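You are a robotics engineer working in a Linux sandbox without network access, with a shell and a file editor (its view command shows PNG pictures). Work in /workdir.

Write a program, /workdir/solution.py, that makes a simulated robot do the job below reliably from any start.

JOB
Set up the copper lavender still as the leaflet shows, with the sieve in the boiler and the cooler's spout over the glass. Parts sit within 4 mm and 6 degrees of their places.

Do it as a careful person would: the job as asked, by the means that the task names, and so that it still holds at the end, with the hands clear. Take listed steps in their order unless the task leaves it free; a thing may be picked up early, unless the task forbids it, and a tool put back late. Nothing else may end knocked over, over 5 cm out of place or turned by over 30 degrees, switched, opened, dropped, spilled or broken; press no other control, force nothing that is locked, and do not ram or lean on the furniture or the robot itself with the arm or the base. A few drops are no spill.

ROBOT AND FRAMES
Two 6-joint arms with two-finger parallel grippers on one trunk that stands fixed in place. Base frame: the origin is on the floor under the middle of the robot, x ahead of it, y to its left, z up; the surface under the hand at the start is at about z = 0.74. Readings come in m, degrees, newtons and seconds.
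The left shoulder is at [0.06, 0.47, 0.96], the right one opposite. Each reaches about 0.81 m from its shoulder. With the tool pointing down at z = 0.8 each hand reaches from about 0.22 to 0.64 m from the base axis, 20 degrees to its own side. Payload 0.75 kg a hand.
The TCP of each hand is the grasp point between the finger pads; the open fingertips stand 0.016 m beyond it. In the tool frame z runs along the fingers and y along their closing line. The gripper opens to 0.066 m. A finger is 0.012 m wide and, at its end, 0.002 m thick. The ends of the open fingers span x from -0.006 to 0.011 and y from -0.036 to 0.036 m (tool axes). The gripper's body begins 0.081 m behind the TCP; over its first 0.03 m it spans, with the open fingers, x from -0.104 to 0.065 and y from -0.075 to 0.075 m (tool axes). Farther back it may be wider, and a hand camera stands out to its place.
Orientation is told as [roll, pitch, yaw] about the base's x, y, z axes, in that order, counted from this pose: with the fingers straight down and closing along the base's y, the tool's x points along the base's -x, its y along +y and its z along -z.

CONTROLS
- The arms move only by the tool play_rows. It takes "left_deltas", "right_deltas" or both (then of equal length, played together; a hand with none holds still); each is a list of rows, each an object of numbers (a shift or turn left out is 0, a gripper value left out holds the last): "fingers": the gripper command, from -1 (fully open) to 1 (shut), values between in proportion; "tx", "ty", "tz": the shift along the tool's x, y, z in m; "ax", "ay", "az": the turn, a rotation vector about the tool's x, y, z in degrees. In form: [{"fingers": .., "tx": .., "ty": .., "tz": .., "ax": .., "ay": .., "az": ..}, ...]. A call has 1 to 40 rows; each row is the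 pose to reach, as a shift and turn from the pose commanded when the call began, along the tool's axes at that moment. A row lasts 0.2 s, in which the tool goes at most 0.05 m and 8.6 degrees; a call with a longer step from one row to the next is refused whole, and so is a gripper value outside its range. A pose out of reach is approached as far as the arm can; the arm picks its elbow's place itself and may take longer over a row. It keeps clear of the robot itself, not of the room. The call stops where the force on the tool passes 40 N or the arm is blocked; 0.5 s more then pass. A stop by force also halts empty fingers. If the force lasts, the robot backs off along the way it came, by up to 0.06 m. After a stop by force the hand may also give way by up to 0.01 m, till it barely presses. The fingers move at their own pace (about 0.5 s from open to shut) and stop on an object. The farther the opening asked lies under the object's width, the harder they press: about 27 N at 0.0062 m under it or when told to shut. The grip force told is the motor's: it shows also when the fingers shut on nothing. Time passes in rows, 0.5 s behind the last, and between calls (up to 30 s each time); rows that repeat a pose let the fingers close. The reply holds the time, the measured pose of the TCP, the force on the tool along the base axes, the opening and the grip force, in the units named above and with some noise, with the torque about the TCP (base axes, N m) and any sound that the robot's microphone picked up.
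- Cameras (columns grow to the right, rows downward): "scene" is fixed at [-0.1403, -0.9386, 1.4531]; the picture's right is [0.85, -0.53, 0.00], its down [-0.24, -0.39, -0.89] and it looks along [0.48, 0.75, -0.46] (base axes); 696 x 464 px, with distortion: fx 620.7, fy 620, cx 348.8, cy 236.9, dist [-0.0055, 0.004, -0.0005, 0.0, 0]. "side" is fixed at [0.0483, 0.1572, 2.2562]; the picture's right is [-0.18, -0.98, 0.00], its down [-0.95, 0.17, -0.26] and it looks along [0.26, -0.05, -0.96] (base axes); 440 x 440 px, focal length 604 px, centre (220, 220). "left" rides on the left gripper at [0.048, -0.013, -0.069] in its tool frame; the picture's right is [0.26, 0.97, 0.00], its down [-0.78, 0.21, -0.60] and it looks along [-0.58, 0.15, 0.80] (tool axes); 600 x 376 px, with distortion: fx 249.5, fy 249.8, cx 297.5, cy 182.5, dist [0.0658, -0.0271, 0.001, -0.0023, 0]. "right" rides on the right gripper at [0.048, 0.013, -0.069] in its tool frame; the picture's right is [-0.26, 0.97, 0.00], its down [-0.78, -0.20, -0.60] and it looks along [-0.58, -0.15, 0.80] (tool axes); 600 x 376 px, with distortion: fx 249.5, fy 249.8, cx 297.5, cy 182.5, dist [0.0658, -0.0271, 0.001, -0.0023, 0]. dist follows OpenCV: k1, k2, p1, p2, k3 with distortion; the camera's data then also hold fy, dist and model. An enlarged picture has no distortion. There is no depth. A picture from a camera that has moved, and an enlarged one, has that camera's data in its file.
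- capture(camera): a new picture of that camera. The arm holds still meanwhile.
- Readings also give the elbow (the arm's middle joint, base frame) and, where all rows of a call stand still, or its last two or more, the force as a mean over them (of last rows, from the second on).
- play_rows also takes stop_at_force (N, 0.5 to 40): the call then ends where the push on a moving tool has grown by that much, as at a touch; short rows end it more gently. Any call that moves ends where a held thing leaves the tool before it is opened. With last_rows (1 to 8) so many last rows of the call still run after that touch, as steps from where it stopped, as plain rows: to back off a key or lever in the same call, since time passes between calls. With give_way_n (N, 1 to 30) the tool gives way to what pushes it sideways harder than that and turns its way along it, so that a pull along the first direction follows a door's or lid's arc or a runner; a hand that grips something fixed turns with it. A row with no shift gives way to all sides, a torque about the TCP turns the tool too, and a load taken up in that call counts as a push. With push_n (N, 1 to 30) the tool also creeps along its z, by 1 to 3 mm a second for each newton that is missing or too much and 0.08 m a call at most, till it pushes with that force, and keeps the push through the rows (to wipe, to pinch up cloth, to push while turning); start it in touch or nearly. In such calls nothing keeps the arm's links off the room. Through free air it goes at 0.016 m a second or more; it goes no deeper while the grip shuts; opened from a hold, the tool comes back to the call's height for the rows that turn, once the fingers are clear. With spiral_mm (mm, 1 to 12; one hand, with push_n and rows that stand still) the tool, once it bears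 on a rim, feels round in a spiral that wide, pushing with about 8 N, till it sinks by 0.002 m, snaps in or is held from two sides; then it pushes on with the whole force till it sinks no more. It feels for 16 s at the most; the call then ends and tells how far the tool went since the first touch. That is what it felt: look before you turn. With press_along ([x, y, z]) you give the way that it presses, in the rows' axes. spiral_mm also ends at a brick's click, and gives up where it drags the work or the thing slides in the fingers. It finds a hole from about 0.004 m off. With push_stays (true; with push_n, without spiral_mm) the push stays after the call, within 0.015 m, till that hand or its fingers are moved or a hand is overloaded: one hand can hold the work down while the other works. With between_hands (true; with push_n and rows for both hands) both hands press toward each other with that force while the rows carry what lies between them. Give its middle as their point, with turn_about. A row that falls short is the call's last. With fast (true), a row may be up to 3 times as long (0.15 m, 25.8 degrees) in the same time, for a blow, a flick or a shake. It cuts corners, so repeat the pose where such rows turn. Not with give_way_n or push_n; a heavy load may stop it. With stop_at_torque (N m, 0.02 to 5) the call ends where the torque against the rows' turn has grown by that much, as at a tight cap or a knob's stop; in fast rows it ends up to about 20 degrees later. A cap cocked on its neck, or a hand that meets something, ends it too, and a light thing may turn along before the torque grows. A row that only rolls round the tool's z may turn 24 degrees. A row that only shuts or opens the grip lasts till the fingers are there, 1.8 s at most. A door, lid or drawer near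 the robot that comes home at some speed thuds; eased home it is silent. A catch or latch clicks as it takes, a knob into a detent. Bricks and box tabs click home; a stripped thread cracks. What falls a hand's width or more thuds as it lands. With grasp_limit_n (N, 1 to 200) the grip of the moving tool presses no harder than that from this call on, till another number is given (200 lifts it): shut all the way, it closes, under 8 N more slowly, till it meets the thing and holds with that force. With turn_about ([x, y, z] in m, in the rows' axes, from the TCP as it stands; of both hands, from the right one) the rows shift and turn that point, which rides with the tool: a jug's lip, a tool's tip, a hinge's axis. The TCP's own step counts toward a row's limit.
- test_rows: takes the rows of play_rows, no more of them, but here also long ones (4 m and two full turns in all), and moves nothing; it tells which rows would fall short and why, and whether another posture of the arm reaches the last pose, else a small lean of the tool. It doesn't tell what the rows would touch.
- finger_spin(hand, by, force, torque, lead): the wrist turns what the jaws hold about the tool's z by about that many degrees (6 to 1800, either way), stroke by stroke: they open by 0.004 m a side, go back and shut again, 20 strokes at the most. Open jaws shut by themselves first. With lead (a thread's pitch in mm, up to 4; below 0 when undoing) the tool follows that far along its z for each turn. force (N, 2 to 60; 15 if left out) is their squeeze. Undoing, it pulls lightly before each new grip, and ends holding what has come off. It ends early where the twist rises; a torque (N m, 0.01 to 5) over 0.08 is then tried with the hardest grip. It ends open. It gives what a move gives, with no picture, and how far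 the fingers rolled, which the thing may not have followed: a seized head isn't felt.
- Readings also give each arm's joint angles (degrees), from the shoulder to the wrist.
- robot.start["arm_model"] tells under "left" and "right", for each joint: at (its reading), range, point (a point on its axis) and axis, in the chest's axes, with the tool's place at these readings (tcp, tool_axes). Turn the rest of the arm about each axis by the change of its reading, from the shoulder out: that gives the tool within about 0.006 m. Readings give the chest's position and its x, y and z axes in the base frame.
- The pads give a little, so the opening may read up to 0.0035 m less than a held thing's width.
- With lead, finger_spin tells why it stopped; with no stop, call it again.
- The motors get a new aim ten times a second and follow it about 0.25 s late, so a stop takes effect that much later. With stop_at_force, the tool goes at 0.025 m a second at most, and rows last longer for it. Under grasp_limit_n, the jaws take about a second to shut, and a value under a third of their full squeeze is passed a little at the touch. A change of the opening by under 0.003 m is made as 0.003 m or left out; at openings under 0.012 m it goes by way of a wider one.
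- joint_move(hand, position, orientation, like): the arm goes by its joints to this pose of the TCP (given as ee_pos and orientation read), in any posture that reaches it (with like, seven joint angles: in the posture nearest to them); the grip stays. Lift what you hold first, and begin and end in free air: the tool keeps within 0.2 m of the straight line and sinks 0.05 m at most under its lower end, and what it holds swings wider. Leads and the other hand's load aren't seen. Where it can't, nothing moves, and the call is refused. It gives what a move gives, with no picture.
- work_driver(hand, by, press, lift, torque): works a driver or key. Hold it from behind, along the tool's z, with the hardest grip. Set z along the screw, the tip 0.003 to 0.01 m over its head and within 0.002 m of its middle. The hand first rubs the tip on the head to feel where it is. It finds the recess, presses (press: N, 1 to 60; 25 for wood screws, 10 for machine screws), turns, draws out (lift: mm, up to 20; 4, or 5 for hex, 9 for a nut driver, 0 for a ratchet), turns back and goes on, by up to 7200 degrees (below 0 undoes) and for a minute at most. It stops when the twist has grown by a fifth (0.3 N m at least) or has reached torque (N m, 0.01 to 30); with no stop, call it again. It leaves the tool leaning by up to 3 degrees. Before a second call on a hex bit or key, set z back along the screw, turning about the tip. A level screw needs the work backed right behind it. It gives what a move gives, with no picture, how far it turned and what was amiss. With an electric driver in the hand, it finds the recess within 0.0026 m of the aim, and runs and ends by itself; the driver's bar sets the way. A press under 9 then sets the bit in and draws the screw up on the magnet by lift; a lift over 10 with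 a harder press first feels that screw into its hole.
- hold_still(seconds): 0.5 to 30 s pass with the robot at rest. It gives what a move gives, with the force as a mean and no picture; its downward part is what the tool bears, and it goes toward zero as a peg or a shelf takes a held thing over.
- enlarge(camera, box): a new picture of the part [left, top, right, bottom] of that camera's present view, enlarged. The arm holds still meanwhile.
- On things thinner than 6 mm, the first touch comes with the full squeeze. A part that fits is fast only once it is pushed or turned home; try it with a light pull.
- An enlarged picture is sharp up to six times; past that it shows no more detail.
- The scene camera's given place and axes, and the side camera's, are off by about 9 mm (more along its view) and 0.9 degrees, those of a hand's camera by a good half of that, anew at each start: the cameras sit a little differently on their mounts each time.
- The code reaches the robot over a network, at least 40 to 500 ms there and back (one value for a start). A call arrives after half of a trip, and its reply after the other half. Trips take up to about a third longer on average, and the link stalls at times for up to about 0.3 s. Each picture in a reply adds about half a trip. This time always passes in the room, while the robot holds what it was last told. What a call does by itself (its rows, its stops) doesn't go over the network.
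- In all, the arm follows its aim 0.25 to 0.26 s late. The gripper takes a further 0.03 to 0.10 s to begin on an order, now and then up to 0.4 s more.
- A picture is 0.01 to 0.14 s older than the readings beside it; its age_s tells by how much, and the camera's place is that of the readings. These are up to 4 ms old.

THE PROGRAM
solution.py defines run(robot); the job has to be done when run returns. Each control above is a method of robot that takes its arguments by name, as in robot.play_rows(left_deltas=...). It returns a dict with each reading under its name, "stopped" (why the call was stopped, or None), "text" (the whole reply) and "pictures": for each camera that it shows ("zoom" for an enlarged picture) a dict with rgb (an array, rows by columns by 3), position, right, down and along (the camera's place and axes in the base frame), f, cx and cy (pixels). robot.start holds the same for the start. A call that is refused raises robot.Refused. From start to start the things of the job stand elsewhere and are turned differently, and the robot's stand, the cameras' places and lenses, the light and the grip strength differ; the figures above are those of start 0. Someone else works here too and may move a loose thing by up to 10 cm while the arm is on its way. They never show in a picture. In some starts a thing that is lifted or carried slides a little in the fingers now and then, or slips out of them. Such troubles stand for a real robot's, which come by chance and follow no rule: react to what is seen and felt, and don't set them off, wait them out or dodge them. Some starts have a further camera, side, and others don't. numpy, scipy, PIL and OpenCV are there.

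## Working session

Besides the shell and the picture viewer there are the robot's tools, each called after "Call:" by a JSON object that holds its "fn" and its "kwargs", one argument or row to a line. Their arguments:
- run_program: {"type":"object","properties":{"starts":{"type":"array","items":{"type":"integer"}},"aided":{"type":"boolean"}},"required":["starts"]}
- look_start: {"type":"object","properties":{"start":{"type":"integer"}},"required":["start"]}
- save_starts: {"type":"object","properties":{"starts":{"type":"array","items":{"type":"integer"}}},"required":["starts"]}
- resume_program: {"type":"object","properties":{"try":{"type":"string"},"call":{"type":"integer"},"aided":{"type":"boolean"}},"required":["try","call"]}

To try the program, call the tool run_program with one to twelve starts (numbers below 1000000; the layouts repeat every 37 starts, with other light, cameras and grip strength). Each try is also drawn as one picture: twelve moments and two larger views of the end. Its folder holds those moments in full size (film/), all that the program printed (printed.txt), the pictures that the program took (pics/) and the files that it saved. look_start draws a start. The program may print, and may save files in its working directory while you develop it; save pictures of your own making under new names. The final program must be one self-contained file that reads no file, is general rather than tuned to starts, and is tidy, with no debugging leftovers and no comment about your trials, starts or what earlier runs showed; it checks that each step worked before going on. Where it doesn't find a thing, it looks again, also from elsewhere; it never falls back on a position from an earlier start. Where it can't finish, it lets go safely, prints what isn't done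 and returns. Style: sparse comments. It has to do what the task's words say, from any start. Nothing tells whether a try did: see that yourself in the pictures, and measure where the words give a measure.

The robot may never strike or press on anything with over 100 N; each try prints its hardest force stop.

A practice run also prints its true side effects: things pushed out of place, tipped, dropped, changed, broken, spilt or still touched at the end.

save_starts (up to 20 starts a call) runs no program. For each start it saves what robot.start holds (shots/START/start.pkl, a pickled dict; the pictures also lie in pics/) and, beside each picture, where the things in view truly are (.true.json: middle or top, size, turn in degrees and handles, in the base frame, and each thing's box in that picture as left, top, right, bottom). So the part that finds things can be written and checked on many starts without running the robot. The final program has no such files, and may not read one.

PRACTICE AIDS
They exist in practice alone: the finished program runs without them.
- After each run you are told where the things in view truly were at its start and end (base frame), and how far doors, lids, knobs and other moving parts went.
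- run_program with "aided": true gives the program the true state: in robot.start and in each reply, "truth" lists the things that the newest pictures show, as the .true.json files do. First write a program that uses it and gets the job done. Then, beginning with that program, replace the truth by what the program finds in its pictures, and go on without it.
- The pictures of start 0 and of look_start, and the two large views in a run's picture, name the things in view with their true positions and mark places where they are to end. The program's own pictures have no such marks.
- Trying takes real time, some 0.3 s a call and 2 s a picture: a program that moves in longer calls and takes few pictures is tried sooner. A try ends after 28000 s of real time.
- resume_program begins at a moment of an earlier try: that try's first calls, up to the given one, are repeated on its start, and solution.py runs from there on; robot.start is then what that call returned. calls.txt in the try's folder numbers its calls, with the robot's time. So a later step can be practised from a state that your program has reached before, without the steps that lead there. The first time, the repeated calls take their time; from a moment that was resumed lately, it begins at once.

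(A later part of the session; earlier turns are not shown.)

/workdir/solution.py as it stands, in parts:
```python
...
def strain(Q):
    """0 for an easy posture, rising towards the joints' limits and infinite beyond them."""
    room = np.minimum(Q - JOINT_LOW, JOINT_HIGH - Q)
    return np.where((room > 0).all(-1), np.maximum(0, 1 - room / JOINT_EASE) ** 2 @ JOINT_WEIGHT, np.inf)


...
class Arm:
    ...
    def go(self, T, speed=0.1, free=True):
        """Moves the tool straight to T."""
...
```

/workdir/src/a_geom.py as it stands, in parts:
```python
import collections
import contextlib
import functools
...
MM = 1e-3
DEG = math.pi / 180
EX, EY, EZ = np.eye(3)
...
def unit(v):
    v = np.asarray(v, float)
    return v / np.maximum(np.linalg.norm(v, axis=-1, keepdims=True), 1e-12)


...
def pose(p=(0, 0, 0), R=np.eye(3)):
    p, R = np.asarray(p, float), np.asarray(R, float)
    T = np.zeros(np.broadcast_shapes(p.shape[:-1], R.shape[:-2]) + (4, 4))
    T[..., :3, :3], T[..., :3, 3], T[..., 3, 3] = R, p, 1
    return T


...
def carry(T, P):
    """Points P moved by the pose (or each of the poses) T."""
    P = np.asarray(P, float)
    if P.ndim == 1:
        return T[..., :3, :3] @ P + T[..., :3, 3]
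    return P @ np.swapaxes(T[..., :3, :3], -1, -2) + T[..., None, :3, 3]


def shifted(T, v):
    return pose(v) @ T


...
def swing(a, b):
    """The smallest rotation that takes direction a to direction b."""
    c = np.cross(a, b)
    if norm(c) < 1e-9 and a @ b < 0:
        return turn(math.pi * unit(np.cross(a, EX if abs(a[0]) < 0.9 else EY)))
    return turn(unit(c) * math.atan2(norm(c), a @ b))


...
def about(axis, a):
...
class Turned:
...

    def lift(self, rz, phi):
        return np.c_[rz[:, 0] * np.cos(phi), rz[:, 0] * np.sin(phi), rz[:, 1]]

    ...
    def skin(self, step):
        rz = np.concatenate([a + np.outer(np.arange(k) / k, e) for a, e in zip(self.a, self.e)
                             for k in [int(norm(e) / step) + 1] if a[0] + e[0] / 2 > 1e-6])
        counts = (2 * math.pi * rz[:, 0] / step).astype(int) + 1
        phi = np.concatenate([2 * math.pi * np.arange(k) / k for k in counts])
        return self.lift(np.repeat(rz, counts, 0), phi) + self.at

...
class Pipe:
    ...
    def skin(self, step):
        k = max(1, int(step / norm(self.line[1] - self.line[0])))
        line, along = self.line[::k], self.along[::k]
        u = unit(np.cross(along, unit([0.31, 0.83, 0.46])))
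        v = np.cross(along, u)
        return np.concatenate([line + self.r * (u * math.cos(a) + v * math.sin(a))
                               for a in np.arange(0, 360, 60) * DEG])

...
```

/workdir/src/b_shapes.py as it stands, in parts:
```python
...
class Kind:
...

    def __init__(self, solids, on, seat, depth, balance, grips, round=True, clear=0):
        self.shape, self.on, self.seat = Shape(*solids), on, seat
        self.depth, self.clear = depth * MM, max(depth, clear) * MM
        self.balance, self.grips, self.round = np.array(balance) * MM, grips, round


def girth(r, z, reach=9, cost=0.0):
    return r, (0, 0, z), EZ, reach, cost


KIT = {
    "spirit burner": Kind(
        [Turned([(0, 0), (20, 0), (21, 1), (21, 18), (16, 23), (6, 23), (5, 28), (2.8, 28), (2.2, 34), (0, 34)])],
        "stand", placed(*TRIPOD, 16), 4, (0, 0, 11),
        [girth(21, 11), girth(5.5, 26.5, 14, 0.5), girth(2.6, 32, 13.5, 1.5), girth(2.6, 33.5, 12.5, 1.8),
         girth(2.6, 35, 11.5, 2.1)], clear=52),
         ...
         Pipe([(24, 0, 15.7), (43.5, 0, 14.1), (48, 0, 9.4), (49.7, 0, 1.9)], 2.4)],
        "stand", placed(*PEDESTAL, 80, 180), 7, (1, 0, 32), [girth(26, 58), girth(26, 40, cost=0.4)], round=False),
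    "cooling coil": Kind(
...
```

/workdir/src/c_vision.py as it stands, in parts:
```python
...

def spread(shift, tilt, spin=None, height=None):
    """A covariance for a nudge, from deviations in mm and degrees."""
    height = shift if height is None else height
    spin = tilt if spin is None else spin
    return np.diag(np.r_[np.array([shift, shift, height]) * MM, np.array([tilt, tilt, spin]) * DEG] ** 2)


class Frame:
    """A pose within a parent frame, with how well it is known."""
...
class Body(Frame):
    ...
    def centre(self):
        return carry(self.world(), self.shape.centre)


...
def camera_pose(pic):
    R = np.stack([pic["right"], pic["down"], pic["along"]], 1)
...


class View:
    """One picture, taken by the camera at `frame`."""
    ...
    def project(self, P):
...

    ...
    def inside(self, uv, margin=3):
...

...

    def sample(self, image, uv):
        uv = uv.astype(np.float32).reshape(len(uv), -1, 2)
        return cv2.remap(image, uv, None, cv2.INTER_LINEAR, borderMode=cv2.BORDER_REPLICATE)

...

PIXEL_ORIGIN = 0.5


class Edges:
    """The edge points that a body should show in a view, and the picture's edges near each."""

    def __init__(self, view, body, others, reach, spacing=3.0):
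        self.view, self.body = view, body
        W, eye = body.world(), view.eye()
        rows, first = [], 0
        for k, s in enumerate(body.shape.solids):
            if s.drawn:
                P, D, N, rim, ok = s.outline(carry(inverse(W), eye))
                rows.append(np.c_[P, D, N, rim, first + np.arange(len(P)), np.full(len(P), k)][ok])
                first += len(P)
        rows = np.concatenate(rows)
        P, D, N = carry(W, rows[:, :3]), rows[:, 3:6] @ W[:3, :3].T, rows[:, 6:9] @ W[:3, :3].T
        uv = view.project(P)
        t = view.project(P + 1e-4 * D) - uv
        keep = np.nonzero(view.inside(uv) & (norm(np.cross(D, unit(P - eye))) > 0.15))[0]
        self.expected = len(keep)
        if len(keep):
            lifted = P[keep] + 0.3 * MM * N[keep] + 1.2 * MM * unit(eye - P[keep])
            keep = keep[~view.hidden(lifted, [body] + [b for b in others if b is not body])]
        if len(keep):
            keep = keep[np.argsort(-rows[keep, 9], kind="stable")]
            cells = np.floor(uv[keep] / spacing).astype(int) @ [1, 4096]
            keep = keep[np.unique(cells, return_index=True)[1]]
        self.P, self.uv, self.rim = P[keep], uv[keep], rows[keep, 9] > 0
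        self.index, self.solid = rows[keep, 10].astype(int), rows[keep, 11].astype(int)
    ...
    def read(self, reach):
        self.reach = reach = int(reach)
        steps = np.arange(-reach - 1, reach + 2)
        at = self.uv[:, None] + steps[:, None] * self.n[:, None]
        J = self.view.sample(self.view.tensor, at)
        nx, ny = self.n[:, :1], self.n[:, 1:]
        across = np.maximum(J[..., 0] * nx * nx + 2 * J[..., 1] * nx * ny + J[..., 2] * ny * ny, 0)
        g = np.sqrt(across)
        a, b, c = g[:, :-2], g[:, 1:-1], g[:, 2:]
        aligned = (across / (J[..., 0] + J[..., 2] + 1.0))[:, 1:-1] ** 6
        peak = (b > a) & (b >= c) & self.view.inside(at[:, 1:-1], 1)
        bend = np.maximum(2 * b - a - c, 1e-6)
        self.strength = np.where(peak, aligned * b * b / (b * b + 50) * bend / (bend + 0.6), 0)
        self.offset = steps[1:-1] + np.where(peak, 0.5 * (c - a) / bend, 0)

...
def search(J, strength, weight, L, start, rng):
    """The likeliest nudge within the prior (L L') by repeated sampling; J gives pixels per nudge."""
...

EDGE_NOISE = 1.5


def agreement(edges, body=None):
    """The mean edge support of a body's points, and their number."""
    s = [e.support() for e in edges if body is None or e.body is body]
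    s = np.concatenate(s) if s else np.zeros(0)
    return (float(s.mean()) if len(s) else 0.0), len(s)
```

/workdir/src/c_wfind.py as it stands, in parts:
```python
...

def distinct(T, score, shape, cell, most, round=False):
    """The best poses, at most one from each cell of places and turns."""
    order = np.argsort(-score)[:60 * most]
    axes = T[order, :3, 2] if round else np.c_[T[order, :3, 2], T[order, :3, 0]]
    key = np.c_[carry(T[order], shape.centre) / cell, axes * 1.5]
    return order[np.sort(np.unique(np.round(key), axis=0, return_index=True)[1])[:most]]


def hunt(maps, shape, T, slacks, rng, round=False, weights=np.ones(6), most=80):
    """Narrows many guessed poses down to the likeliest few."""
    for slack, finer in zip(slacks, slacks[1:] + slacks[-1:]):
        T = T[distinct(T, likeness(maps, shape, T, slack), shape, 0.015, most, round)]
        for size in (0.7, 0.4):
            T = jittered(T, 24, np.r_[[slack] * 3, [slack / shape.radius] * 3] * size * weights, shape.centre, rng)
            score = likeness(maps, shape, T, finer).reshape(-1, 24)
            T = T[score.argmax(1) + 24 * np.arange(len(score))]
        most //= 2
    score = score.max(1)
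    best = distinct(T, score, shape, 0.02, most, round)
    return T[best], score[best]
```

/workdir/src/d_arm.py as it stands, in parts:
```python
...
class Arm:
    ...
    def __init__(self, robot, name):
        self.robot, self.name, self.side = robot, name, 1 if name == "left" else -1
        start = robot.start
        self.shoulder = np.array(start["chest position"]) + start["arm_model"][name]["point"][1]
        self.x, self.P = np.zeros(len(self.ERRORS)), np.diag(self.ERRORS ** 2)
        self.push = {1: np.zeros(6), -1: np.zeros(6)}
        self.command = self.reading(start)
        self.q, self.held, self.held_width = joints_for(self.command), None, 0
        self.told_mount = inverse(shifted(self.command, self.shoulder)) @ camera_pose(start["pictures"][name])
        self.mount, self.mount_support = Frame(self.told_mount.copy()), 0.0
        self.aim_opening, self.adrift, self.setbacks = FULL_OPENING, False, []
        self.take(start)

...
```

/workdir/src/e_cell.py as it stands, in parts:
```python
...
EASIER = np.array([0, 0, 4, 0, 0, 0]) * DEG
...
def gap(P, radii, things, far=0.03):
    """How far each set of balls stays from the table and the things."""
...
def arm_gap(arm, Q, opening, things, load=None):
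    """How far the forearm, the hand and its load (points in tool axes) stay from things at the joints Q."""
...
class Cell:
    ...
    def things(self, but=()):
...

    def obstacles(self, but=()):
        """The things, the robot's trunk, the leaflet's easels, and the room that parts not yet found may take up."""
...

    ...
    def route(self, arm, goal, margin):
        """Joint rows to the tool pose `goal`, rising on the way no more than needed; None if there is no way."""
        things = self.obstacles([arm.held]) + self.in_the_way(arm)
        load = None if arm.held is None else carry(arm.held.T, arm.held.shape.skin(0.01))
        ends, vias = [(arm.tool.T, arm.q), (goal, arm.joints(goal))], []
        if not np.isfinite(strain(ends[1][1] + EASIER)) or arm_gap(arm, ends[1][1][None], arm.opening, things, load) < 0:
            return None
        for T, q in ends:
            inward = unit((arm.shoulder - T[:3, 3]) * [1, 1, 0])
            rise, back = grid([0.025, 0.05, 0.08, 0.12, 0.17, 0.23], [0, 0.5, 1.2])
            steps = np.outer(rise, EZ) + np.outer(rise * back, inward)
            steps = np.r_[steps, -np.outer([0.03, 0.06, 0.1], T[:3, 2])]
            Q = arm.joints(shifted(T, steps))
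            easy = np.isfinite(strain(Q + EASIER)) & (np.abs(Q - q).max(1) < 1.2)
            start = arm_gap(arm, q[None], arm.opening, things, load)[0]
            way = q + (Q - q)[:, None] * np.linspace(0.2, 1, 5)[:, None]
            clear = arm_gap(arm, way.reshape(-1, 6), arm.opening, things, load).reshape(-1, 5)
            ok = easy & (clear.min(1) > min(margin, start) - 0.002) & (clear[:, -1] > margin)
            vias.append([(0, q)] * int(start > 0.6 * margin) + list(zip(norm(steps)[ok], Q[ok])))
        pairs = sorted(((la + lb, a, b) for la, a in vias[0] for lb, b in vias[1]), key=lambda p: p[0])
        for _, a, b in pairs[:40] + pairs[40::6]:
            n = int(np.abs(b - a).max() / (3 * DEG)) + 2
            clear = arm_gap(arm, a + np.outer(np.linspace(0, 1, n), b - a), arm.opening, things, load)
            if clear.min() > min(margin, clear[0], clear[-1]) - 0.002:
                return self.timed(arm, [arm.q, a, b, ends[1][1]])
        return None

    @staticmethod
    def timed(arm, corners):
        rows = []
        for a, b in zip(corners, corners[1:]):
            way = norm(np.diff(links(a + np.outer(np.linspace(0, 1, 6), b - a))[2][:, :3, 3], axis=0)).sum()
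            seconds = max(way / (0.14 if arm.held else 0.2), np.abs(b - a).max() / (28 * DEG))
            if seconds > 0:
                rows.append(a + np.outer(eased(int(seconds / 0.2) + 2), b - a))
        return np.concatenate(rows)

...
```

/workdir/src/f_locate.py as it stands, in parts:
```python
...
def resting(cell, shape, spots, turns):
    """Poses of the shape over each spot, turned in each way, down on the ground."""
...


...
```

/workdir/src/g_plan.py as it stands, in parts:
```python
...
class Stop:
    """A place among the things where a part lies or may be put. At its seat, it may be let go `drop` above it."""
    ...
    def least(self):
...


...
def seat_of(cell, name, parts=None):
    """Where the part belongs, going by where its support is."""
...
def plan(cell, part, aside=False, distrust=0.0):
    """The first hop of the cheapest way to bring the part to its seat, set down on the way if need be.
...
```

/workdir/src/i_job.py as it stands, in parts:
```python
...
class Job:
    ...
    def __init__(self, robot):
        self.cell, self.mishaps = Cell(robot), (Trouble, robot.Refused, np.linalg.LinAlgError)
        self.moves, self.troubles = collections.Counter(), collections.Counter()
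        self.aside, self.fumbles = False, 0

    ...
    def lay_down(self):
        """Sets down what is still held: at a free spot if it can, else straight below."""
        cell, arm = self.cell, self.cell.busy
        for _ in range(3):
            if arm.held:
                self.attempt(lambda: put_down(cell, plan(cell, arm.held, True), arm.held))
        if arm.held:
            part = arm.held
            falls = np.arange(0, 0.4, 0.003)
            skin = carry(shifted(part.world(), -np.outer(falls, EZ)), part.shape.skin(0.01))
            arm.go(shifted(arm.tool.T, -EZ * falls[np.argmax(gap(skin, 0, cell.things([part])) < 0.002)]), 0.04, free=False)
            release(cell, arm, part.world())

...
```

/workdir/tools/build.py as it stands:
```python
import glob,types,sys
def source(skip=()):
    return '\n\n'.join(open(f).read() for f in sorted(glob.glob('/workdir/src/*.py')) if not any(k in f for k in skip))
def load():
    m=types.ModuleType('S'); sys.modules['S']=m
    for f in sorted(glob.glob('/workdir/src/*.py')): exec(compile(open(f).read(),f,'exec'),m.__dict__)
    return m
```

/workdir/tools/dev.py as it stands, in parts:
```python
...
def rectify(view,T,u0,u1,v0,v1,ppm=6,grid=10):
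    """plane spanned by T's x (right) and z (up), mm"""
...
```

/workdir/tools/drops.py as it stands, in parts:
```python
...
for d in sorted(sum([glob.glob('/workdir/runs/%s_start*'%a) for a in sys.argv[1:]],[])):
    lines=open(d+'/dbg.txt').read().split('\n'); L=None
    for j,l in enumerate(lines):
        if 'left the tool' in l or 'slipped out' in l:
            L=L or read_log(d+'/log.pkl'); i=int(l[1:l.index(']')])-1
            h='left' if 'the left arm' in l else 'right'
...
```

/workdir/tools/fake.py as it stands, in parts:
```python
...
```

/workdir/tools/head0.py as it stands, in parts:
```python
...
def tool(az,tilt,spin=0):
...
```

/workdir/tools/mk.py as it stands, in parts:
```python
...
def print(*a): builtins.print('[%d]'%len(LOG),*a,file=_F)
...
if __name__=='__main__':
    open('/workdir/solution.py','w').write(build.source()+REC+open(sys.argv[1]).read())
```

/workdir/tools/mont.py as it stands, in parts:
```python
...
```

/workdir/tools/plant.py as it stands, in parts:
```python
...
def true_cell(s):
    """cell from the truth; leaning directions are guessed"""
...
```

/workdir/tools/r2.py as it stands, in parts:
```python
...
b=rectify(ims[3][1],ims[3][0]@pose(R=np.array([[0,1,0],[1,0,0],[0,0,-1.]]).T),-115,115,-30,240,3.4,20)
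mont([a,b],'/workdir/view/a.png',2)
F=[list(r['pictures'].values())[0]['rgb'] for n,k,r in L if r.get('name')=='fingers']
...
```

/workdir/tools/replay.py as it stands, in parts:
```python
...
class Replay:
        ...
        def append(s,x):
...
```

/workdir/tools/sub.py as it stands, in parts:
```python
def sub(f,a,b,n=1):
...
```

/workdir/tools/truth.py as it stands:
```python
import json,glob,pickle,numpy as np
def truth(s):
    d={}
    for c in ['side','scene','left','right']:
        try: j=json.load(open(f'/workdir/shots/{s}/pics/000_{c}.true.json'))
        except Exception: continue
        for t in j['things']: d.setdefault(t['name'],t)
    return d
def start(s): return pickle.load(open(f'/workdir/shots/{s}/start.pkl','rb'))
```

```bash
cd /workdir; ls shots | tr '\n' ' '; ls shots/0 shots/0/pics; ls view | head -40; cat tools/dev.py tools/plant.py tools/n4.py | head -120
```

```text
0 1 10 11 12 13 14 15 16 17 18 19 2 20 21 22 23 24 25 26 27 28 29 3 30 31 32 33 34 35 36 37 38 39 4 5 6 7 8 9 shots/0:
pics
start.pkl

shots/0/pics:
000_left.json
000_left.png
000_left.true.json
000_right.json
000_right.png
000_right.true.json
000_scene.json
000_scene.png
000_scene.true.json
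000_side.json
000_side.png
000_side.true.json
a.png
b.png
cal.pkl
s1.pkl
import sys,pickle,time,glob,os
sys.path.insert(0,'/workdir/tools')
import build; S=build.load()
from S import *
from truth import truth,start
from mont import mont
np.set_printoptions(precision=4,suppress=True,linewidth=170)
def overlay(view,edges,scale=2,crop=None,label=None):
    im=cv2.resize(view.rgb,None,fx=scale,fy=scale,interpolation=cv2.INTER_CUBIC)
    for e in edges:
        if e.view is not view or not e.count: continue
        for uv,s in zip(e.uv,e.support()):
            c=(0,255,0) if s>0.35 else ((0,255,255) if s>0.12 else (0,0,255))
            cv2.circle(im,tuple(np.round(((uv+0.5)*scale-0.5)*16).astype(int)),14,c,-1,cv2.LINE_AA,4)
    if crop is not None:
        uv=np.concatenate([e.uv for e in edges if e.view is view and e.count and (crop is True or e.body is crop)])
        c=(uv.max(0)+uv.min(0))/2*scale; h=(uv.max(0)-uv.min(0)).max()*scale*0.56+6
        im=cv2.warpAffine(im,np.array([[2*h/440,0,c[0]-h],[0,2*h/440,c[1]-h]]),(440,440),flags=cv2.INTER_LINEAR|cv2.WARP_INVERSE_MAP)
    if label: cv2.putText(im,label,(4,16),0,0.5,(0,0,0),3); cv2.putText(im,label,(4,16),0,0.5,(255,255,255),1)
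    return im
def ray(view,uv):
    xy=cv2.undistortPoints(np.array([[uv]],float),np.array([[view.f[0],0,view.c[0]],[0,view.f[1],view.c[1]],[0,0,1]]),view.dist)[0,0]
    W=view.frame.world(); return W[:3,3],unit(W[:3,:3]@np.r_[xy,1])
def on_z(view,uv,z):
    o,d=ray(view,uv); return o+d*(z-o[2])/d[2]
def tri(*pairs):
    A=np.zeros((3,3));b=np.zeros(3)
    for v,uv in pairs:
        o,d=ray(v,uv); M=np.eye(3)-np.outer(d,d); A+=M; b+=M@o
    return np.linalg.solve(A,b)
def rectify(view,T,u0,u1,v0,v1,ppm=6,grid=10):
    """plane spanned by T's x (right) and z (up), mm"""
    us=np.arange(u0,u1,1/ppm); vs=np.arange(v1,v0,-1/ppm); U,V=np.meshgrid(us,vs)
    uv=view.project(carry(T,np.stack([U,0*U,V],-1).reshape(-1,3)*MM)).reshape(U.shape+(2,)).astype(np.float32)
    im=cv2.remap(view.rgb,uv,None,cv2.INTER_CUBIC); g=im.copy()
    for u in range(int(np.ceil(u0/grid))*grid,u1,grid): x=int((u-u0)*ppm); cv2.line(g,(x,0),(x,9999),(0,0,255),1); cv2.putText(im,str(u),(x+2,12),0,.4,(0,0,255),1);cv2.putText(g,str(u),(x+2,12),0,.4,(0,0,255),1)
    for v in range(int(np.ceil(v0/grid))*grid,v1,grid): y=int((v1-v)*ppm); cv2.line(g,(0,y),(9999,y),(0,0,255),1); cv2.putText(im,str(v),(2,y-2),0,.4,(0,0,255),1);cv2.putText(g,str(v),(2,y-2),0,.4,(0,0,255),1)
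    return cv2.addWeighted(im,.55,g,.45,0)
from fake import *
import S
def true_cell(s):
    """cell from the truth; leaning directions are guessed"""
    t=truth(s); c=Cell(Fake(s)); tb=t['lavender still board']['centre'] if 'lavender still board' in t else (t['swan neck']['centre'][0]-.0475,t['swan neck']['centre'][1]+.29)
    c.board=Body('board',BOARD,pose([tb[0],tb[1],.74])); c.stand=Body('stand',STAND,c.board.T@STAND_ON_BOARD)
    for n,k in KIT.items():
        if n=='swan neck': c.parts[n]=Part(n,c.board.T@NECK_ON_POSTS); continue
        if n not in t: c.parts[n]=Part(n,np.eye(4)); continue
        ctr=np.array(t[n]['centre']); tl=t[n]['tilt']*DEG; yaw=(t[n]['yaw']-90)*DEG
        if tl<.05: R=about(2,yaw)
        elif tl<1:
            q=ctr-c.board.T[:3,3]; out=-EX if q[0]<-.13 else EY*np.sign(q[1]); R=turn(np.cross(EZ,out)*tl)
        else: R=about(2,yaw+math.pi/2)@about(1,tl)
        p=Part(n,pose(ctr-R@k.shape.centre,R)); p.T[2,3]-=hovering(c,p); c.parts[n]=p
    return c
def plan_all(s,names=None):
    c=true_cell(s)
    for n,p in c.parts.items():
        if (not names or any(x in n for x in names)) and hemmed_in(c,p):
            print(s,'HEMMED',n); p.T=plan(c,p,True).end.T
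    for n in KIT:
        if c.parts[n].T[2,3]>0:
          for k in range(4):
            if names and not any(x in n for x in names): break
            p=c.parts[n]
            try: h=plan(c,p)
            except Trouble as e: print(s,'FAIL',e); break
            if h.end.is_seat: break
            p.T=h.end.T
        c.parts[n].T=seat_of(c,n); c.parts[n].seated=True
if __name__=='__main__':
    names=[a for a in sys.argv[1:] if not a.isdigit()]
    for s in [int(a) for a in sys.argv[1:] if a.isdigit()]:
        t=time.time(); S.print=lambda *a:print(s,*a[1:]); plan_all(s,names)
        if not names: print('%.1fs'%(time.time()-t))
from plant import *
D=pickle.load(open('../view/s1.pkl','rb')); c=Cell(Fake(1)); c.board=Body('board',BOARD,D['board']); c.stand=Body('stand',STAND,D['stand'])
for n,(T,s) in D['parts'].items(): c.parts[n]=Part(n,T); c.parts[n].seated=s
for a,x in zip(c.arms,D['x']): a.x=x
p=c.parts['cooling coil']; print(c.board.T[:3,3],carry(p.T,np.array([0,0,.084])))
G=all_grips(p.kind); tool=(p.T@G.G).reshape(-1,4,4); W=np.repeat(G.width,G.G.shape[1])
for a in c.arms:
    Q=a.joints(tool); ok=np.isfinite(strain(Q))&(tool[:,2,2]<.15); Qb=a.joints(tool@pose(-EZ*.055)); ok2=ok&np.isfinite(strain(Qb)); print(a.name,len(ok),ok.sum(),ok2.sum())
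    for i in np.nonzero(ok)[0][:20]:
        print(tool[i,:3,2].round(2),W[i],(Q[i]/DEG).round(),ok2[i],[(b.name,round(arm_gap(a,Q[i][None],wide_for(W[i]),[b])[0],4)) for b in c.obstacles([p]) if arm_gap(a,Q[i][None],wide_for(W[i]),[b])[0]<.004])
    w=tool[:,:3,3]-.2*tool[:,:3,2]-a.shoulder; print('least wrist distance',norm(w)[tool[:,2,2]<.15].min())
```

```bash
cd /workdir/tools; export OMP_NUM_THREADS=1 OPENBLAS_NUM_THREADS=1; cat mont.py; cat > lf.py <<'E'
import pickle,glob,cv2,numpy as np,sys
sys.path.insert(0,'/workdir/tools')
from dev import *
out=[]
for d in sorted(glob.glob('/workdir/runs/01[78]_start*'))[:20:2]+['/workdir/runs/016_start0','/workdir/runs/018_start73']:
    f=open(d+'/log.pkl','rb'); best=(0,None)
    import re
    line=[l for l in open(d+'/dbg.txt') if ' stand [' in l][0]; c=np.array([float(x) for x in re.search(r'stand \[(.*?)\]',line).group(1).split()])
    T=pose([c[0]+.2,c[1]+.1,.88],about(2,-math.pi/2)@about(0,-12*DEG))
    for k in range(700):
        try: n,a,r=pickle.load(f)
        except EOFError: break
        for name,p in r.get('pictures',{}).items():
            if name in('left','right') and n=='capture':
                v=View(p,Frame(camera_pose(p))); uv=v.project(carry(T,np.array([(-.15,0,.1),(.15,0,.1),(.15,0,-.08),(-.15,0,-.08)])))
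                if (uv>-9e3).all() and v.inside(uv).all():
                    ar=cv2.contourArea(uv.astype(np.float32))*(uv[:,1].max()<260)
                    if ar>best[0]: best=(ar,v)
    if best[1] is not None:
        im=rectify(best[1],T,-260,260,-150,190,ppm=.8,grid=1000); cv2.putText(im,d[-11:],(4,16),0,.5,(255,0,0),1); out.append(im)
while len(out)%3: out.append(out[0]*0)
cv2.imwrite('/workdir/view/a.png',np.vstack([np.hstack(out[i:i+3]) for i in range(0,len(out),3)])[...,::-1]); print(len(out))
E
python lf.py
```

```text
import sys
from PIL import Image
def mont(files,out,cols=2,scale=1.0):
    ims=[f if isinstance(f,Image.Image) else (Image.open(f).convert('RGB') if isinstance(f,str) else Image.fromarray(f)) for f in files]
    if scale!=1: ims=[i.resize((int(i.width*scale),int(i.height*scale)),Image.LANCZOS) for i in ims]
    w=max(i.width for i in ims); h=max(i.height for i in ims)
    W=Image.new('RGB',(w*cols,h*((len(ims)+cols-1)//cols)))
    for k,i in enumerate(ims): W.paste(i,((k%cols)*w,(k//cols)*h))
    W.save(out)
if __name__=='__main__':
    mont(sys.argv[4:],sys.argv[1],int(sys.argv[2]),float(sys.argv[3]))
12
```

View /workdir/view/a.png

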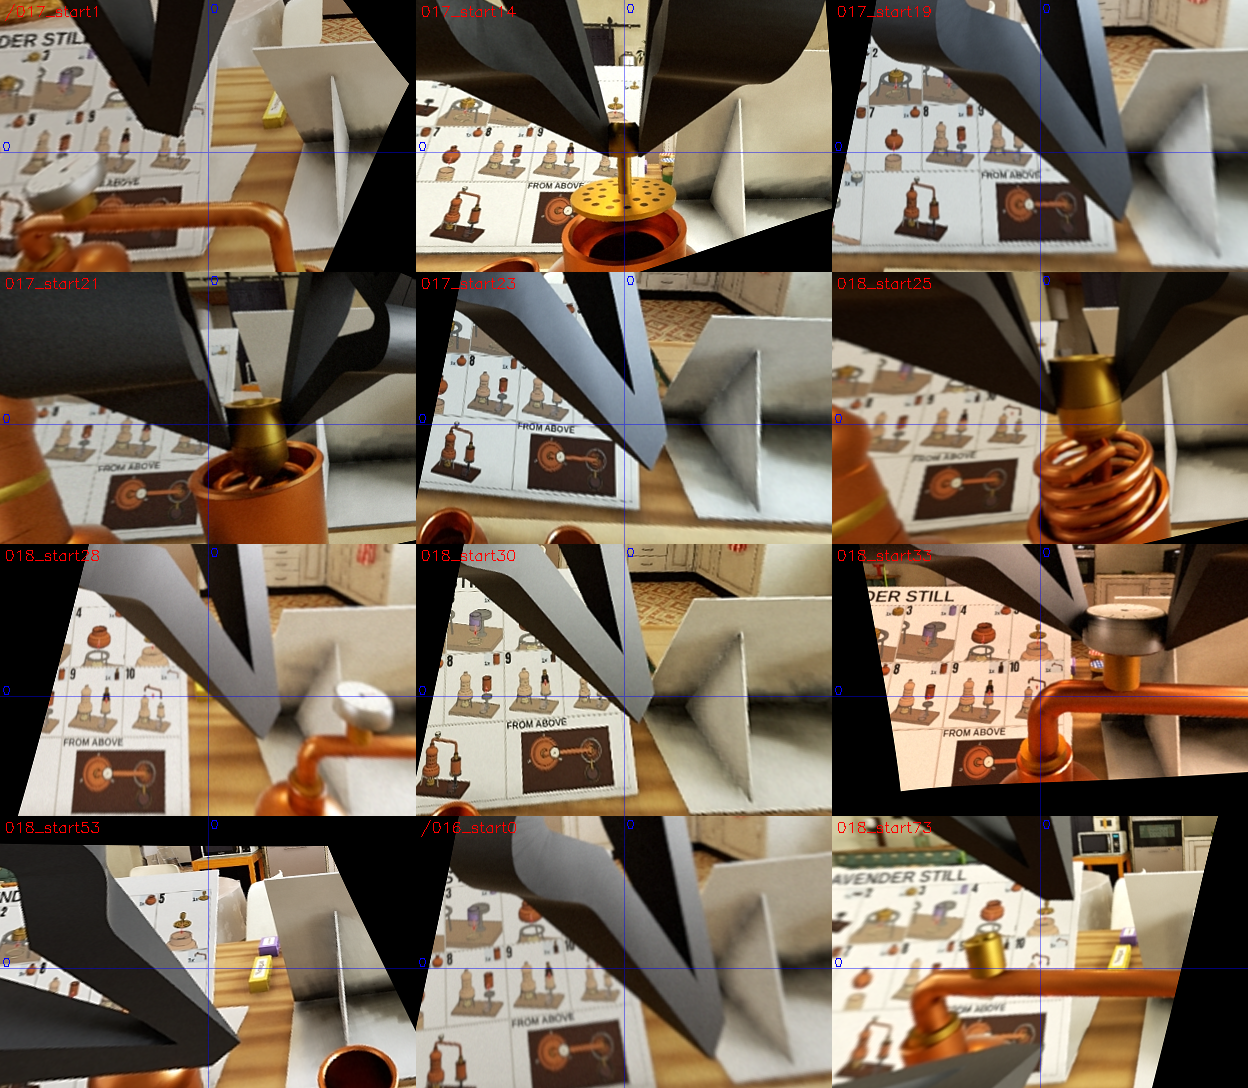

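```bash
cd /workdir/tools; cat sub.py; cat > e9.py <<'E'
from sub import sub
import re
sub('a_geom.py','import collections\n','''"""Sets up the copper lavender still in the leaflet's order.

Models of the kit are fitted to the edges in the hand cameras' pictures. That finds the parts and also corrects
the arms' readings. Each part is then picked, checked in the fingers, lowered into its seat and checked there.
"""
import collections
''')
sub('c_vision.py','''def spread(shift, tilt,''','''PIXEL_ORIGIN, EDGE_NOISE = 0.5, 1.5


def spread(shift, tilt,''')
sub('c_vision.py','''PIXEL_ORIGIN = 0.5


class Edges''','class Edges')
sub('c_vision.py','''EDGE_NOISE = 1.5


def agreement''','def agreement')
sub('c_vision.py','''        self.expected = len(keep)
''','')
sub('c_vision.py','''        self.reach = reach = int(reach)
        steps = np.arange(-reach - 1, reach + 2)
''','''        steps = np.arange(-int(reach) - 1, int(reach) + 2)
''')
sub('c_vision.py','''    def sample(self, image, uv):''','''    @staticmethod
    def sample(image, uv):''')
sub('a_geom.py','''    def lift(self, rz, phi):''','''    @staticmethod
    def lift(rz, phi):''')
sub('b_shapes.py','grips, round=True, clear=0)','grips, is_round=True, clear=0)')
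sub('b_shapes.py','np.array(balance) * MM, grips, round','np.array(balance) * MM, grips, is_round')
sub('b_shapes.py','''(1, 0, 32), [girth(26, 58), girth(26, 40, cost=0.4)], round=False),''','''(1, 0, 32), [girth(26, 58), girth(26, 40, cost=0.4)], is_round=False),''')
sub('b_shapes.py','''        round=False),''','''        is_round=False),''')
sub('c_wfind.py','cell, most, round=False)','cell, most, is_round)')
sub('c_wfind.py','T[order, :3, 2] if round else','T[order, :3, 2] if is_round else')
sub('c_wfind.py','rng, round=False, weights','rng, is_round=False, weights')
sub('c_wfind.py','0.015, most, round)','0.015, most, is_round)')
sub('c_wfind.py','0.02, most, round)','0.02, most, is_round)')
s=open('/workdir/src/e_cell.py').read().replace('box_','corners'); open('/workdir/src/e_cell.py','w').write(s)
sub('e_cell.py','''        if not np.isfinite(strain(ends[1][1] + EASIER)) or arm_gap(arm, ends[1][1][None], arm.opening, things, load) < 0:
            return None''','''        last = ends[1][1]
        if not np.isfinite(strain(last + EASIER)) or arm_gap(arm, last[None], arm.opening, things, load) < 0:
            return None''')
sub('e_cell.py','[arm.q, a, b, ends[1][1]]','[arm.q, a, b, last]')
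sub('i_job.py','''            arm.go(shifted(arm.tool.T, -EZ * falls[np.argmax(gap(skin, 0, cell.things([part])) < 0.002)]), 0.04, free=False)
''','''            fall = falls[np.argmax(gap(skin, 0, cell.things([part])) < 0.002)]
            arm.go(shifted(arm.tool.T, -EZ * fall), 0.04, free=False)
''')
sub('i_job.py','(Trouble, robot.Refused, np.linalg.LinAlgError)','(Trouble, robot.Refused, ValueError)')
E
python e9.py; cat > final.py <<'E'
import sys,re; sys.path.insert(0,'/workdir/tools')
import build
lines=[l for l in build.source().split('\n') if not l.endswith('#dbg')]
s=re.sub(r'\n{4,}','\n\n\n','\n'.join(lines)).rstrip()+'\n'
open(sys.argv[1] if len(sys.argv)>1 else '/workdir/solution.py','w').write(s)
E
python final.py /workdir/view/final.py; python names.py /workdir/view/final.py | grep -v "unused local"; grep -n "print(\|open(\|dbg\|LOG\|UNITS" /workdir/view/final.py; wc /workdir/view/final.py; grep -c '"""\|#' /workdir/view/final.py; python -m pycodestyle --version 2>&1 | head -1
```

```text
def sub(f,a,b,n=1):
    s=open('/workdir/src/'+f).read(); assert s.count(a)>=1,(f,a); assert n==0 or s.count(a)==1,('many',f,a)
    open('/workdir/src/'+f,'w').write(s.replace(a,b))
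unused globals ['finger', 'finger_points', 'run']
stored never read set()
2159:            print(mishap)
2165:                print(mishap)
2206:    print("The still is set up." if done else "Not done: " + (", ".join(job.undone()) or "the last check"))
  2206  13469 102054 /workdir/view/final.py
137
python3.13: No module named pycodestyle
```

```bash
cd /workdir/tools; export OMP_NUM_THREADS=1 OPENBLAS_NUM_THREADS=1; cat drops.py; python drops.py 015 016 017 018 | cut -c1-220
```

```text
from replay import *
import re
for d in sorted(sum([glob.glob('/workdir/runs/%s_start*'%a) for a in sys.argv[1:]],[])):
    lines=open(d+'/dbg.txt').read().split('\n'); L=None
    for j,l in enumerate(lines):
        if 'left the tool' in l or 'slipped out' in l:
            L=L or read_log(d+'/log.pkl'); i=int(l[1:l.index(']')])-1
            h='left' if 'the left arm' in l else 'right'
            name=[x for x in lines[:j] if '=====' in x][-1].split('===== ')[1].rsplit(' ',1)[0].replace('aside','').strip()
            was=[x for x in lines[:j] if 'found '+name in x][-1]
            nxt=[x for x in lines[j:] if 'found '+name in x or 'misfit '+name in x][:1]
            print(d[-11:],name,'at',L[i][2].get(h+'_ee_pos'),'| was',was.split(name)[1][5:40],'| then',nxt[0][:80] if nxt else None)
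015_start11 spirit burner at [0.3739, 0.1896, 0.7919] | was  [0.405 0.175 0.765] tilt 26 [-0.4  | then [325] found spirit burner 0.57 [0.403 0.175 0.764] tilt 23 [-0.4  0.   0.9] 
015_start11 spirit burner at [0.3389, 0.1572, 0.8103] | was  [0.398 0.181 0.764] tilt 19 [-0.3  | then None
015_start16 cooling coil at [0.5325, -0.4418, 0.9339] | was  [ 0.503 -0.558  0.787] tilt 0 [-0. | then [415] found cooling coil 0.33 [ 0.589 -0.562  0.76 ] tilt 95 [-0.  -1.  -0.1] 
/015_start2 column at [0.4473, 0.3693, 0.8264] | was  [0.436 0.37  0.769] tilt 89 [0. 1. | then None
/015_start3 spirit burner at [0.5356, -0.0325, 0.9094] | was  [ 0.362 -0.042  0.757] tilt 0 [0.  | then [80] found spirit burner 0.63 [ 0.495 -0.017  0.785] tilt 0 [-0.  0.  1.] 
/015_start3 spirit burner at [0.4959, -0.0233, 0.8817] | was  [ 0.495 -0.017  0.785] tilt 0 [-0. | then [100] found spirit burner 0.59 [ 0.499 -0.019  0.785] tilt 0 [0. 0. 1.] 
015_start34 column at [0.5121, 0.0357, 0.8479] | was  [0.633 0.098 0.775] tilt 0 [0. 0.  | then [313] found column 0.54 [0.562 0.101 0.775] tilt 0 [0. 0. 1.] 
015_start34 onion head at [0.5235, 0.2172, 0.8261] | was  [0.514 0.241 0.782] tilt 0 [ 0. -0 | then [411] found onion head 0.62 [0.514 0.24  0.782] tilt 0 [0. 0. 1.] 
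/016_start1 cooling coil at [0.6699, -0.1591, 0.9735] | was  [ 0.702 -0.149  0.799] tilt 0 [ 0. | then [389] found cooling coil 0.35 [0.717 0.036 0.774] tilt 71 [-0.8  0.4  0.3] 
/016_start2 cooling coil at [0.5645, -0.1734, 0.9369] | was  [ 0.557 -0.223  0.799] tilt 0 [-0. | then [396] found cooling coil 0.48 [ 0.57  -0.211  0.799] tilt 0 [0. 0. 1.] 
/016_start2 thermometer at [0.3369, -0.1539, 0.7923] | was  [ 0.351 -0.168  0.753] tilt 0 [-0. | then [516] found thermometer 0.48 [ 0.357 -0.164  0.75 ] tilt 48 [0.7 0.3 0.7] 
/017_start1 cooling coil at [0.5914, -0.2201, 1.0303] | was  [ 0.698 -0.155  0.799] tilt 0 [-0. | then [364] found cooling coil 0.49 [ 0.701 -0.252  0.774] tilt 91 [ 0.2 -1.  -0. ] 
/017_start1 swan neck at [0.5968, -0.3477, 0.8658] | was  [ 0.622 -0.36   0.802] tilt 0 [-0. | then [446] found swan neck 0.35 [ 0.63  -0.47   0.748] tilt 101 [ 0.2  1.  -0.2] 
017_start21 spirit burner at [0.4243, -0.139, 0.8043] | was  [ 0.443 -0.156  0.769] tilt 0 [0.  | then [79] found spirit burner 0.57 [ 0.444 -0.157  0.769] tilt 0 [ 0. -0.  1.] 
018_start29 cooling coil at [0.5817, -0.1749, 0.9864] | was  [ 0.57  -0.173  0.799] tilt 0 [ 0. | then [368] found cooling coil 0.34 [ 0.509 -0.188  0.775] tilt 90 [-0.9 -0.4 -0. ] 
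018_start35 column at [0.6402, 0.0631, 0.8842] | was  [0.635 0.119 0.775] tilt 0 [0. 0.  | then [230] found column 0.59 [0.643 0.111 0.775] tilt 0 [0. 0. 1.] 
018_start35 onion head at [0.6027, 0.1547, 0.8826] | was  [0.574 0.26  0.782] tilt 0 [ 0. -0 | then [299] found onion head 0.57 [0.595 0.22  0.782] tilt 0 [0. 0. 1.] 
018_start53 spirit burner at [0.5338, -0.0292, 0.8877] | was  [0.344 0.091 0.762] tilt 18 [-0.3  | then [150] found spirit burner 0.48 [0.411 0.032 0.773] tilt 90 [0.1 1.  0. ] 
018_start53 onion head at [0.482, 0.2427, 0.8187] | was  [0.458 0.227 0.776] tilt 21 [-0.   | then [395] found onion head 0.53 [0.453 0.233 0.776] tilt 17 [-0.   0.3  1. ] 
018_start73 spirit burner at [0.4178, -0.1287, 0.8503] | was  [ 0.361 -0.142  0.757] tilt 0 [ 0. | then [119] found spirit burner 0.44 [ 0.343 -0.153  0.757] tilt 0 [-0. -0.  1.] 
018_start73 collecting glass at [0.411, -0.3406, 0.8313] | was  [ 0.35  -0.492  0.758] tilt 90 [-1 | then [196] found collecting glass 0.45 [ 0.354 -0.355  0.758] tilt 91 [-0.9 -0.5 -0. 
018_start73 boiler at [0.4768, -0.0452, 0.9415] | was  [0.627 0.073 0.784] tilt 0 [-0. -0 | then [279] found boiler 0.48 [0.501 0.065 0.791] tilt 116 [-0.7  0.6 -0.4] 
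```

```bash
cd /workdir/tools; export OMP_NUM_THREADS=1 OPENBLAS_NUM_THREADS=1; cat > mc.py <<'E'
from plant import *
import collections
S.print=lambda *a:None
def stable(kind,rng):
    """a resting attitude: fall from a random turn to a stable face of the hull"""
    from scipy.spatial import ConvexHull
    P=kind.shape.skin(0.003); P=P[ConvexHull(P).vertices]-kind.balance
    d=unit(rng.standard_normal(3))
    for size in (0.15,0.08,0.04,0.02,0.01):
        for _ in range(25):
            D=unit(d+size*rng.standard_normal((30,3))); D[0]=d
            d=D[(P@D.T).max(0).argmin()]
    if d[2]<-0.995: d=-EZ
    return about(2,rng.uniform(0,7))@swing(d,-EZ)
def case(s,n,rng):
    c=true_cell(s)
    for m in KIT:
        if m==n: break
        c.parts[m].T=seat_of(c,m); c.parts[m].seated=True
    for m in c.parts:
        if c.parts[m].T[2,3]<=0: return None
    p=c.parts[n]; a,b=p.centre(),seat_of(c,n)[:3,3]
    for _ in range(30):
        spot=a+(b-a)*rng.uniform(0,1)+rng.standard_normal(3)*0.06
        R=about(2,rng.uniform(0,7)) if rng.random()<0.3 and n not in('swan neck','thermometer') else stable(p.kind,rng)
        p.T=resting(c,p.shape,spot[None],R[None])[0]
        if gap(carry(p.T,p.shape.skin(0.006))[None],0,c.obstacles([p]))[0]>-0.0012: return c
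def solve(c,n):
    p=c.parts[n]; cost=[]
    for k in range(5):
        try: h=plan(c,p)
        except Trouble as e: return None
        cost.append(h.total)
        if h.end.is_seat: return cost
        p.T=h.end.T
if __name__=='__main__':
    seed=int(sys.argv[1]); rng=np.random.default_rng(seed); out=[]
    for it in range(int(sys.argv[2])):
        for n in KIT:
            if len(sys.argv)>3 and not any(x in n for x in sys.argv[3:]): continue
            s=int(rng.integers(37)); c=case(s,n,rng)
            if c is None: continue
            p=c.parts[n]; T=p.T.copy(); ctr=p.centre(); r=solve(c,n); out.append((s,n,T,r))
            if r is None: print('FAIL',s,n,'at',ctr.round(3),'rel stand',(ctr-c.stand.T[:3,3]).round(3)[:2],'axis',T[:3,2].round(1),flush=True)
    pickle.dump(out,open('/workdir/view/mc%d.pkl'%seed,'wb'))
    for n in KIT: print(n,sum(o[3] is None for o in out if o[1]==n),'of',sum(o[1]==n for o in out))
E
(timeout 560 python mc.py 1 16 > ../view/mc1.txt 2>&1 & timeout 560 python mc.py 2 16 > ../view/mc2.txt 2>&1; wait); cat ../view/mc1.txt ../view/mc2.txt | sort -k3,4 | cut -c1-130
```

```text
FAIL 1 boiler at [0.627 0.154 0.791] rel stand [0.067 0.224] axis [ 0.1 -0.9 -0.4]
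FAIL 28 boiler at [0.676 0.178 0.791] rel stand [0.116 0.198] axis [ 0.9 -0.1 -0.4]
FAIL 3 boiler at [0.687 0.082 0.784] rel stand [0.127 0.202] axis [-0. -0. -1.]
FAIL 30 boiler at [0.521 0.144 0.784] rel stand [-0.039  0.164] axis [ 0. -0. -1.]
FAIL 31 boiler at [ 0.521 -0.015  0.807] rel stand [-0.039  0.005] axis [-0.2  0.9 -0.4]
FAIL 31 boiler at [0.523 0.267 0.784] rel stand [-0.037  0.287] axis [-0. -0. -1.]
FAIL 33 boiler at [0.681 0.094 0.791] rel stand [0.121 0.064] axis [-0.6  0.6 -0.4]
FAIL 35 boiler at [0.733 0.085 0.791] rel stand [0.123 0.155] axis [-0.7  0.6 -0.4]
FAIL 0 collecting glass at [ 0.519 -0.268  0.77 ] rel stand [-0.041 -0.248] axis [0.9 0.5 0. ]
FAIL 27 collecting glass at [ 0.664 -0.085  0.77 ] rel stand [ 0.104 -0.015] axis [-0.3  0.9 -0. ]
FAIL 25 column at [0.627 0.005 0.791] rel stand [0.067 0.025] axis [0. 0. 1.]
FAIL 4 column at [0.658 0.055 0.78 ] rel stand [0.098 0.075] axis [-0. -1.  0.]
FAIL 5 column at [ 0.56  -0.046  0.791] rel stand [-0.    -0.026] axis [0. 0. 1.]
FAIL 0 cooler at [ 0.629 -0.115  0.789] rel stand [ 0.069 -0.095] axis [-0.4 -0.9  0. ]
FAIL 10 cooler at [ 0.666 -0.235  0.773] rel stand [ 0.107 -0.215] axis [ 0.7 -0.7  0. ]
FAIL 27 cooler at [ 0.602 -0.086  0.789] rel stand [ 0.042 -0.016] axis [-1.   0.1  0. ]
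FAIL 10 cooling coil at [ 0.608 -0.044  0.789] rel stand [ 0.048 -0.024] axis [-1. -0. -0.]
FAIL 2 cooling coil at [ 0.579 -0.129  0.789] rel stand [ 0.019 -0.109] axis [ 0.7  0.7 -0. ]
FAIL 32 cooling coil at [ 0.618 -0.191  0.773] rel stand [ 0.058 -0.271] axis [-0.9 -0.4 -0. ]
FAIL 36 cooling coil at [ 0.625 -0.285  0.789] rel stand [ 0.065 -0.065] axis [ 0.5  0.9 -0. ]
FAIL 10 sieve at [0.59  0.075 0.781] rel stand [0.031 0.095] axis [-0.9 -0.2 -0.5]
FAIL 12 sieve at [0.508 0.065 0.781] rel stand [-0.052  0.035] axis [ 0.7  0.5 -0.5]
FAIL 17 sieve at [0.514 0.016 0.781] rel stand [-0.046  0.036] axis [-0.8 -0.4 -0.5]
FAIL 18 sieve at [0.609 0.108 0.765] rel stand [-0.001  0.178] axis [-0.2 -0.8 -0.5]
FAIL 19 sieve at [0.428 0.145 0.765] rel stand [-0.132  0.165] axis [ 0.8  0.4 -0.5]
FAIL 22 sieve at [0.505 0.189 0.765] rel stand [-0.056  0.159] axis [-0.8  0.2 -0.5]
FAIL 22 sieve at [0.615 0.035 0.785] rel stand [0.055 0.005] axis [0. 0. 1.]
FAIL 25 sieve at [0.338 0.025 0.753] rel stand [-0.222  0.045] axis [ 0.4  0.8 -0.5]
FAIL 25 sieve at [0.436 0.023 0.765] rel stand [-0.124  0.043] axis [ 0.5 -0.7 -0.5]
FAIL 26 sieve at [ 0.507 -0.02   0.781] rel stand [-0.053  0.   ] axis [-0.8 -0.3 -0.5]
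FAIL 27 sieve at [ 0.534 -0.071  0.781] rel stand [-0.026 -0.001] axis [-0.5  0.7 -0.5]
FAIL 3 sieve at [ 0.451 -0.064  0.765] rel stand [-0.109  0.056] axis [-0.8  0.2 -0.5]
FAIL 33 sieve at [0.512 0.131 0.781] rel stand [-0.048  0.101] axis [-0.3 -0.8 -0.5]
FAIL 9 sieve at [0.594 0.046 0.781] rel stand [ 0.034 -0.034] axis [ 0.1  0.9 -0.5]
FAIL 17 spirit burner at [ 0.587 -0.03   0.782] rel stand [ 0.027 -0.01 ] axis [-0.3 -0.6 -0.8]
FAIL 34 spirit burner at [ 0.574 -0.028  0.783] rel stand [-0.036  0.092] axis [ 0.4  0.5 -0.8]
FAIL 15 swan neck at [ 0.611 -0.35   0.76 ] rel stand [ 0.051 -0.23 ] axis [ 0.8 -0.6 -0. ]
FAIL 32 swan neck at [ 0.666 -0.209  0.76 ] rel stand [ 0.106 -0.289] axis [ 0.9 -0.4 -0. ]
FAIL 7 swan neck at [ 0.613 -0.256  0.76 ] rel stand [ 0.053 -0.236] axis [ 0.6 -0.8 -0. ]
FAIL 1 thermometer at [ 0.546 -0.101  0.777] rel stand [-0.014 -0.031] axis [-0.6 -0.3  0.7]
FAIL 14 thermometer at [ 0.553 -0.018  0.783] rel stand [-0.007  0.002] axis [ 0.4 -0.9 -0. ]
FAIL 24 thermometer at [ 0.608 -0.031  0.777] rel stand [ 0.048 -0.011] axis [-0.1  0.7  0.7]
FAIL 27 thermometer at [ 0.526 -0.002  0.783] rel stand [-0.034  0.068] axis [ 0.5 -0.9  0. ]
FAIL 29 thermometer at [ 0.651 -0.067  0.765] rel stand [ 0.091 -0.047] axis [-0. -0. -1.]
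FAIL 30 thermometer at [ 0.556 -0.094  0.777] rel stand [-0.004 -0.074] axis [-0.7  0.   0.7]
FAIL 36 thermometer at [ 0.591 -0.254  0.777] rel stand [ 0.031 -0.034] axis [0.  0.7 0.7]
```

```bash
cd /workdir/tools; export OMP_NUM_THREADS=1 OPENBLAS_NUM_THREADS=1; cat > mc2.py <<'E'
"""fixed set of dropped-part cases: python mc2.py make | python mc2.py shard n [names] [fails]"""
from mc import *
F='/workdir/view/cases.pkl'
def rebuild(s,n,T):
    c=true_cell(s)
    for m in KIT:
        if m==n: break
        c.parts[m].T=seat_of(c,m); c.parts[m].seated=True
    c.parts[n].T=T.copy(); return c
def why(c,n):
    p=c.parts[n]; a=Stop(c,p,p.T,c.obstacles([p])).least(); b=Stop(c,p,p.T,[c.board]).least()
    return 'pick %.1f, with nothing around %.1f'%(a,b)
if __name__=='__main__':
    if sys.argv[1]=='make':
        rng=np.random.default_rng(5); out=[]
        for it in range(30):
            for n in KIT:
                s=int(rng.integers(37)); c=case(s,n,rng)
                if c: out.append((s,n,c.parts[n].T))
        pickle.dump(out,open(F,'wb')); print(len(out)); sys.exit()
    k,m=int(sys.argv[1]),int(sys.argv[2]); args=sys.argv[3:]
    ids=[int(a) for a in args if a.isdigit()]; names=[a for a in args if not a.isdigit()]
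    todo=[(i,x) for i,x in enumerate(pickle.load(open(F,'rb'))) if (not ids or i in ids) and (not names or any(a in x[1] for a in names))]
    for i,(s,n,T) in todo[k::m]:
        c=rebuild(s,n,T); ctr=c.parts[n].centre(); t=time.time(); r=solve(c,n); t=time.time()-t; c.parts[n].T=T
        print('FAIL' if r is None else 'ok  ',n,i,'start',s,ctr.round(2),'rel',(ctr-c.stand.T[:3,3]).round(2)[:2],'axis',T[:3,2].round(1),why(c,n) if r is None else np.round(r,1),'%.0fs'%t,flush=True)
E
python mc2.py make; (python mc2.py 0 2 > ../view/mc1.txt 2>&1 & python mc2.py 1 2 > ../view/mc2.txt 2>&1; wait); cat ../view/mc1.txt ../view/mc2.txt > ../view/mcA.txt;  grep FAIL ../view/mcA.txt | sort | cut -c6-150; grep -c ok ../view/mcA.txt
```

```text
300
Still running in the background as job /tmp/bash_jobs.1000/1334c7186035 (pid 7703).
```

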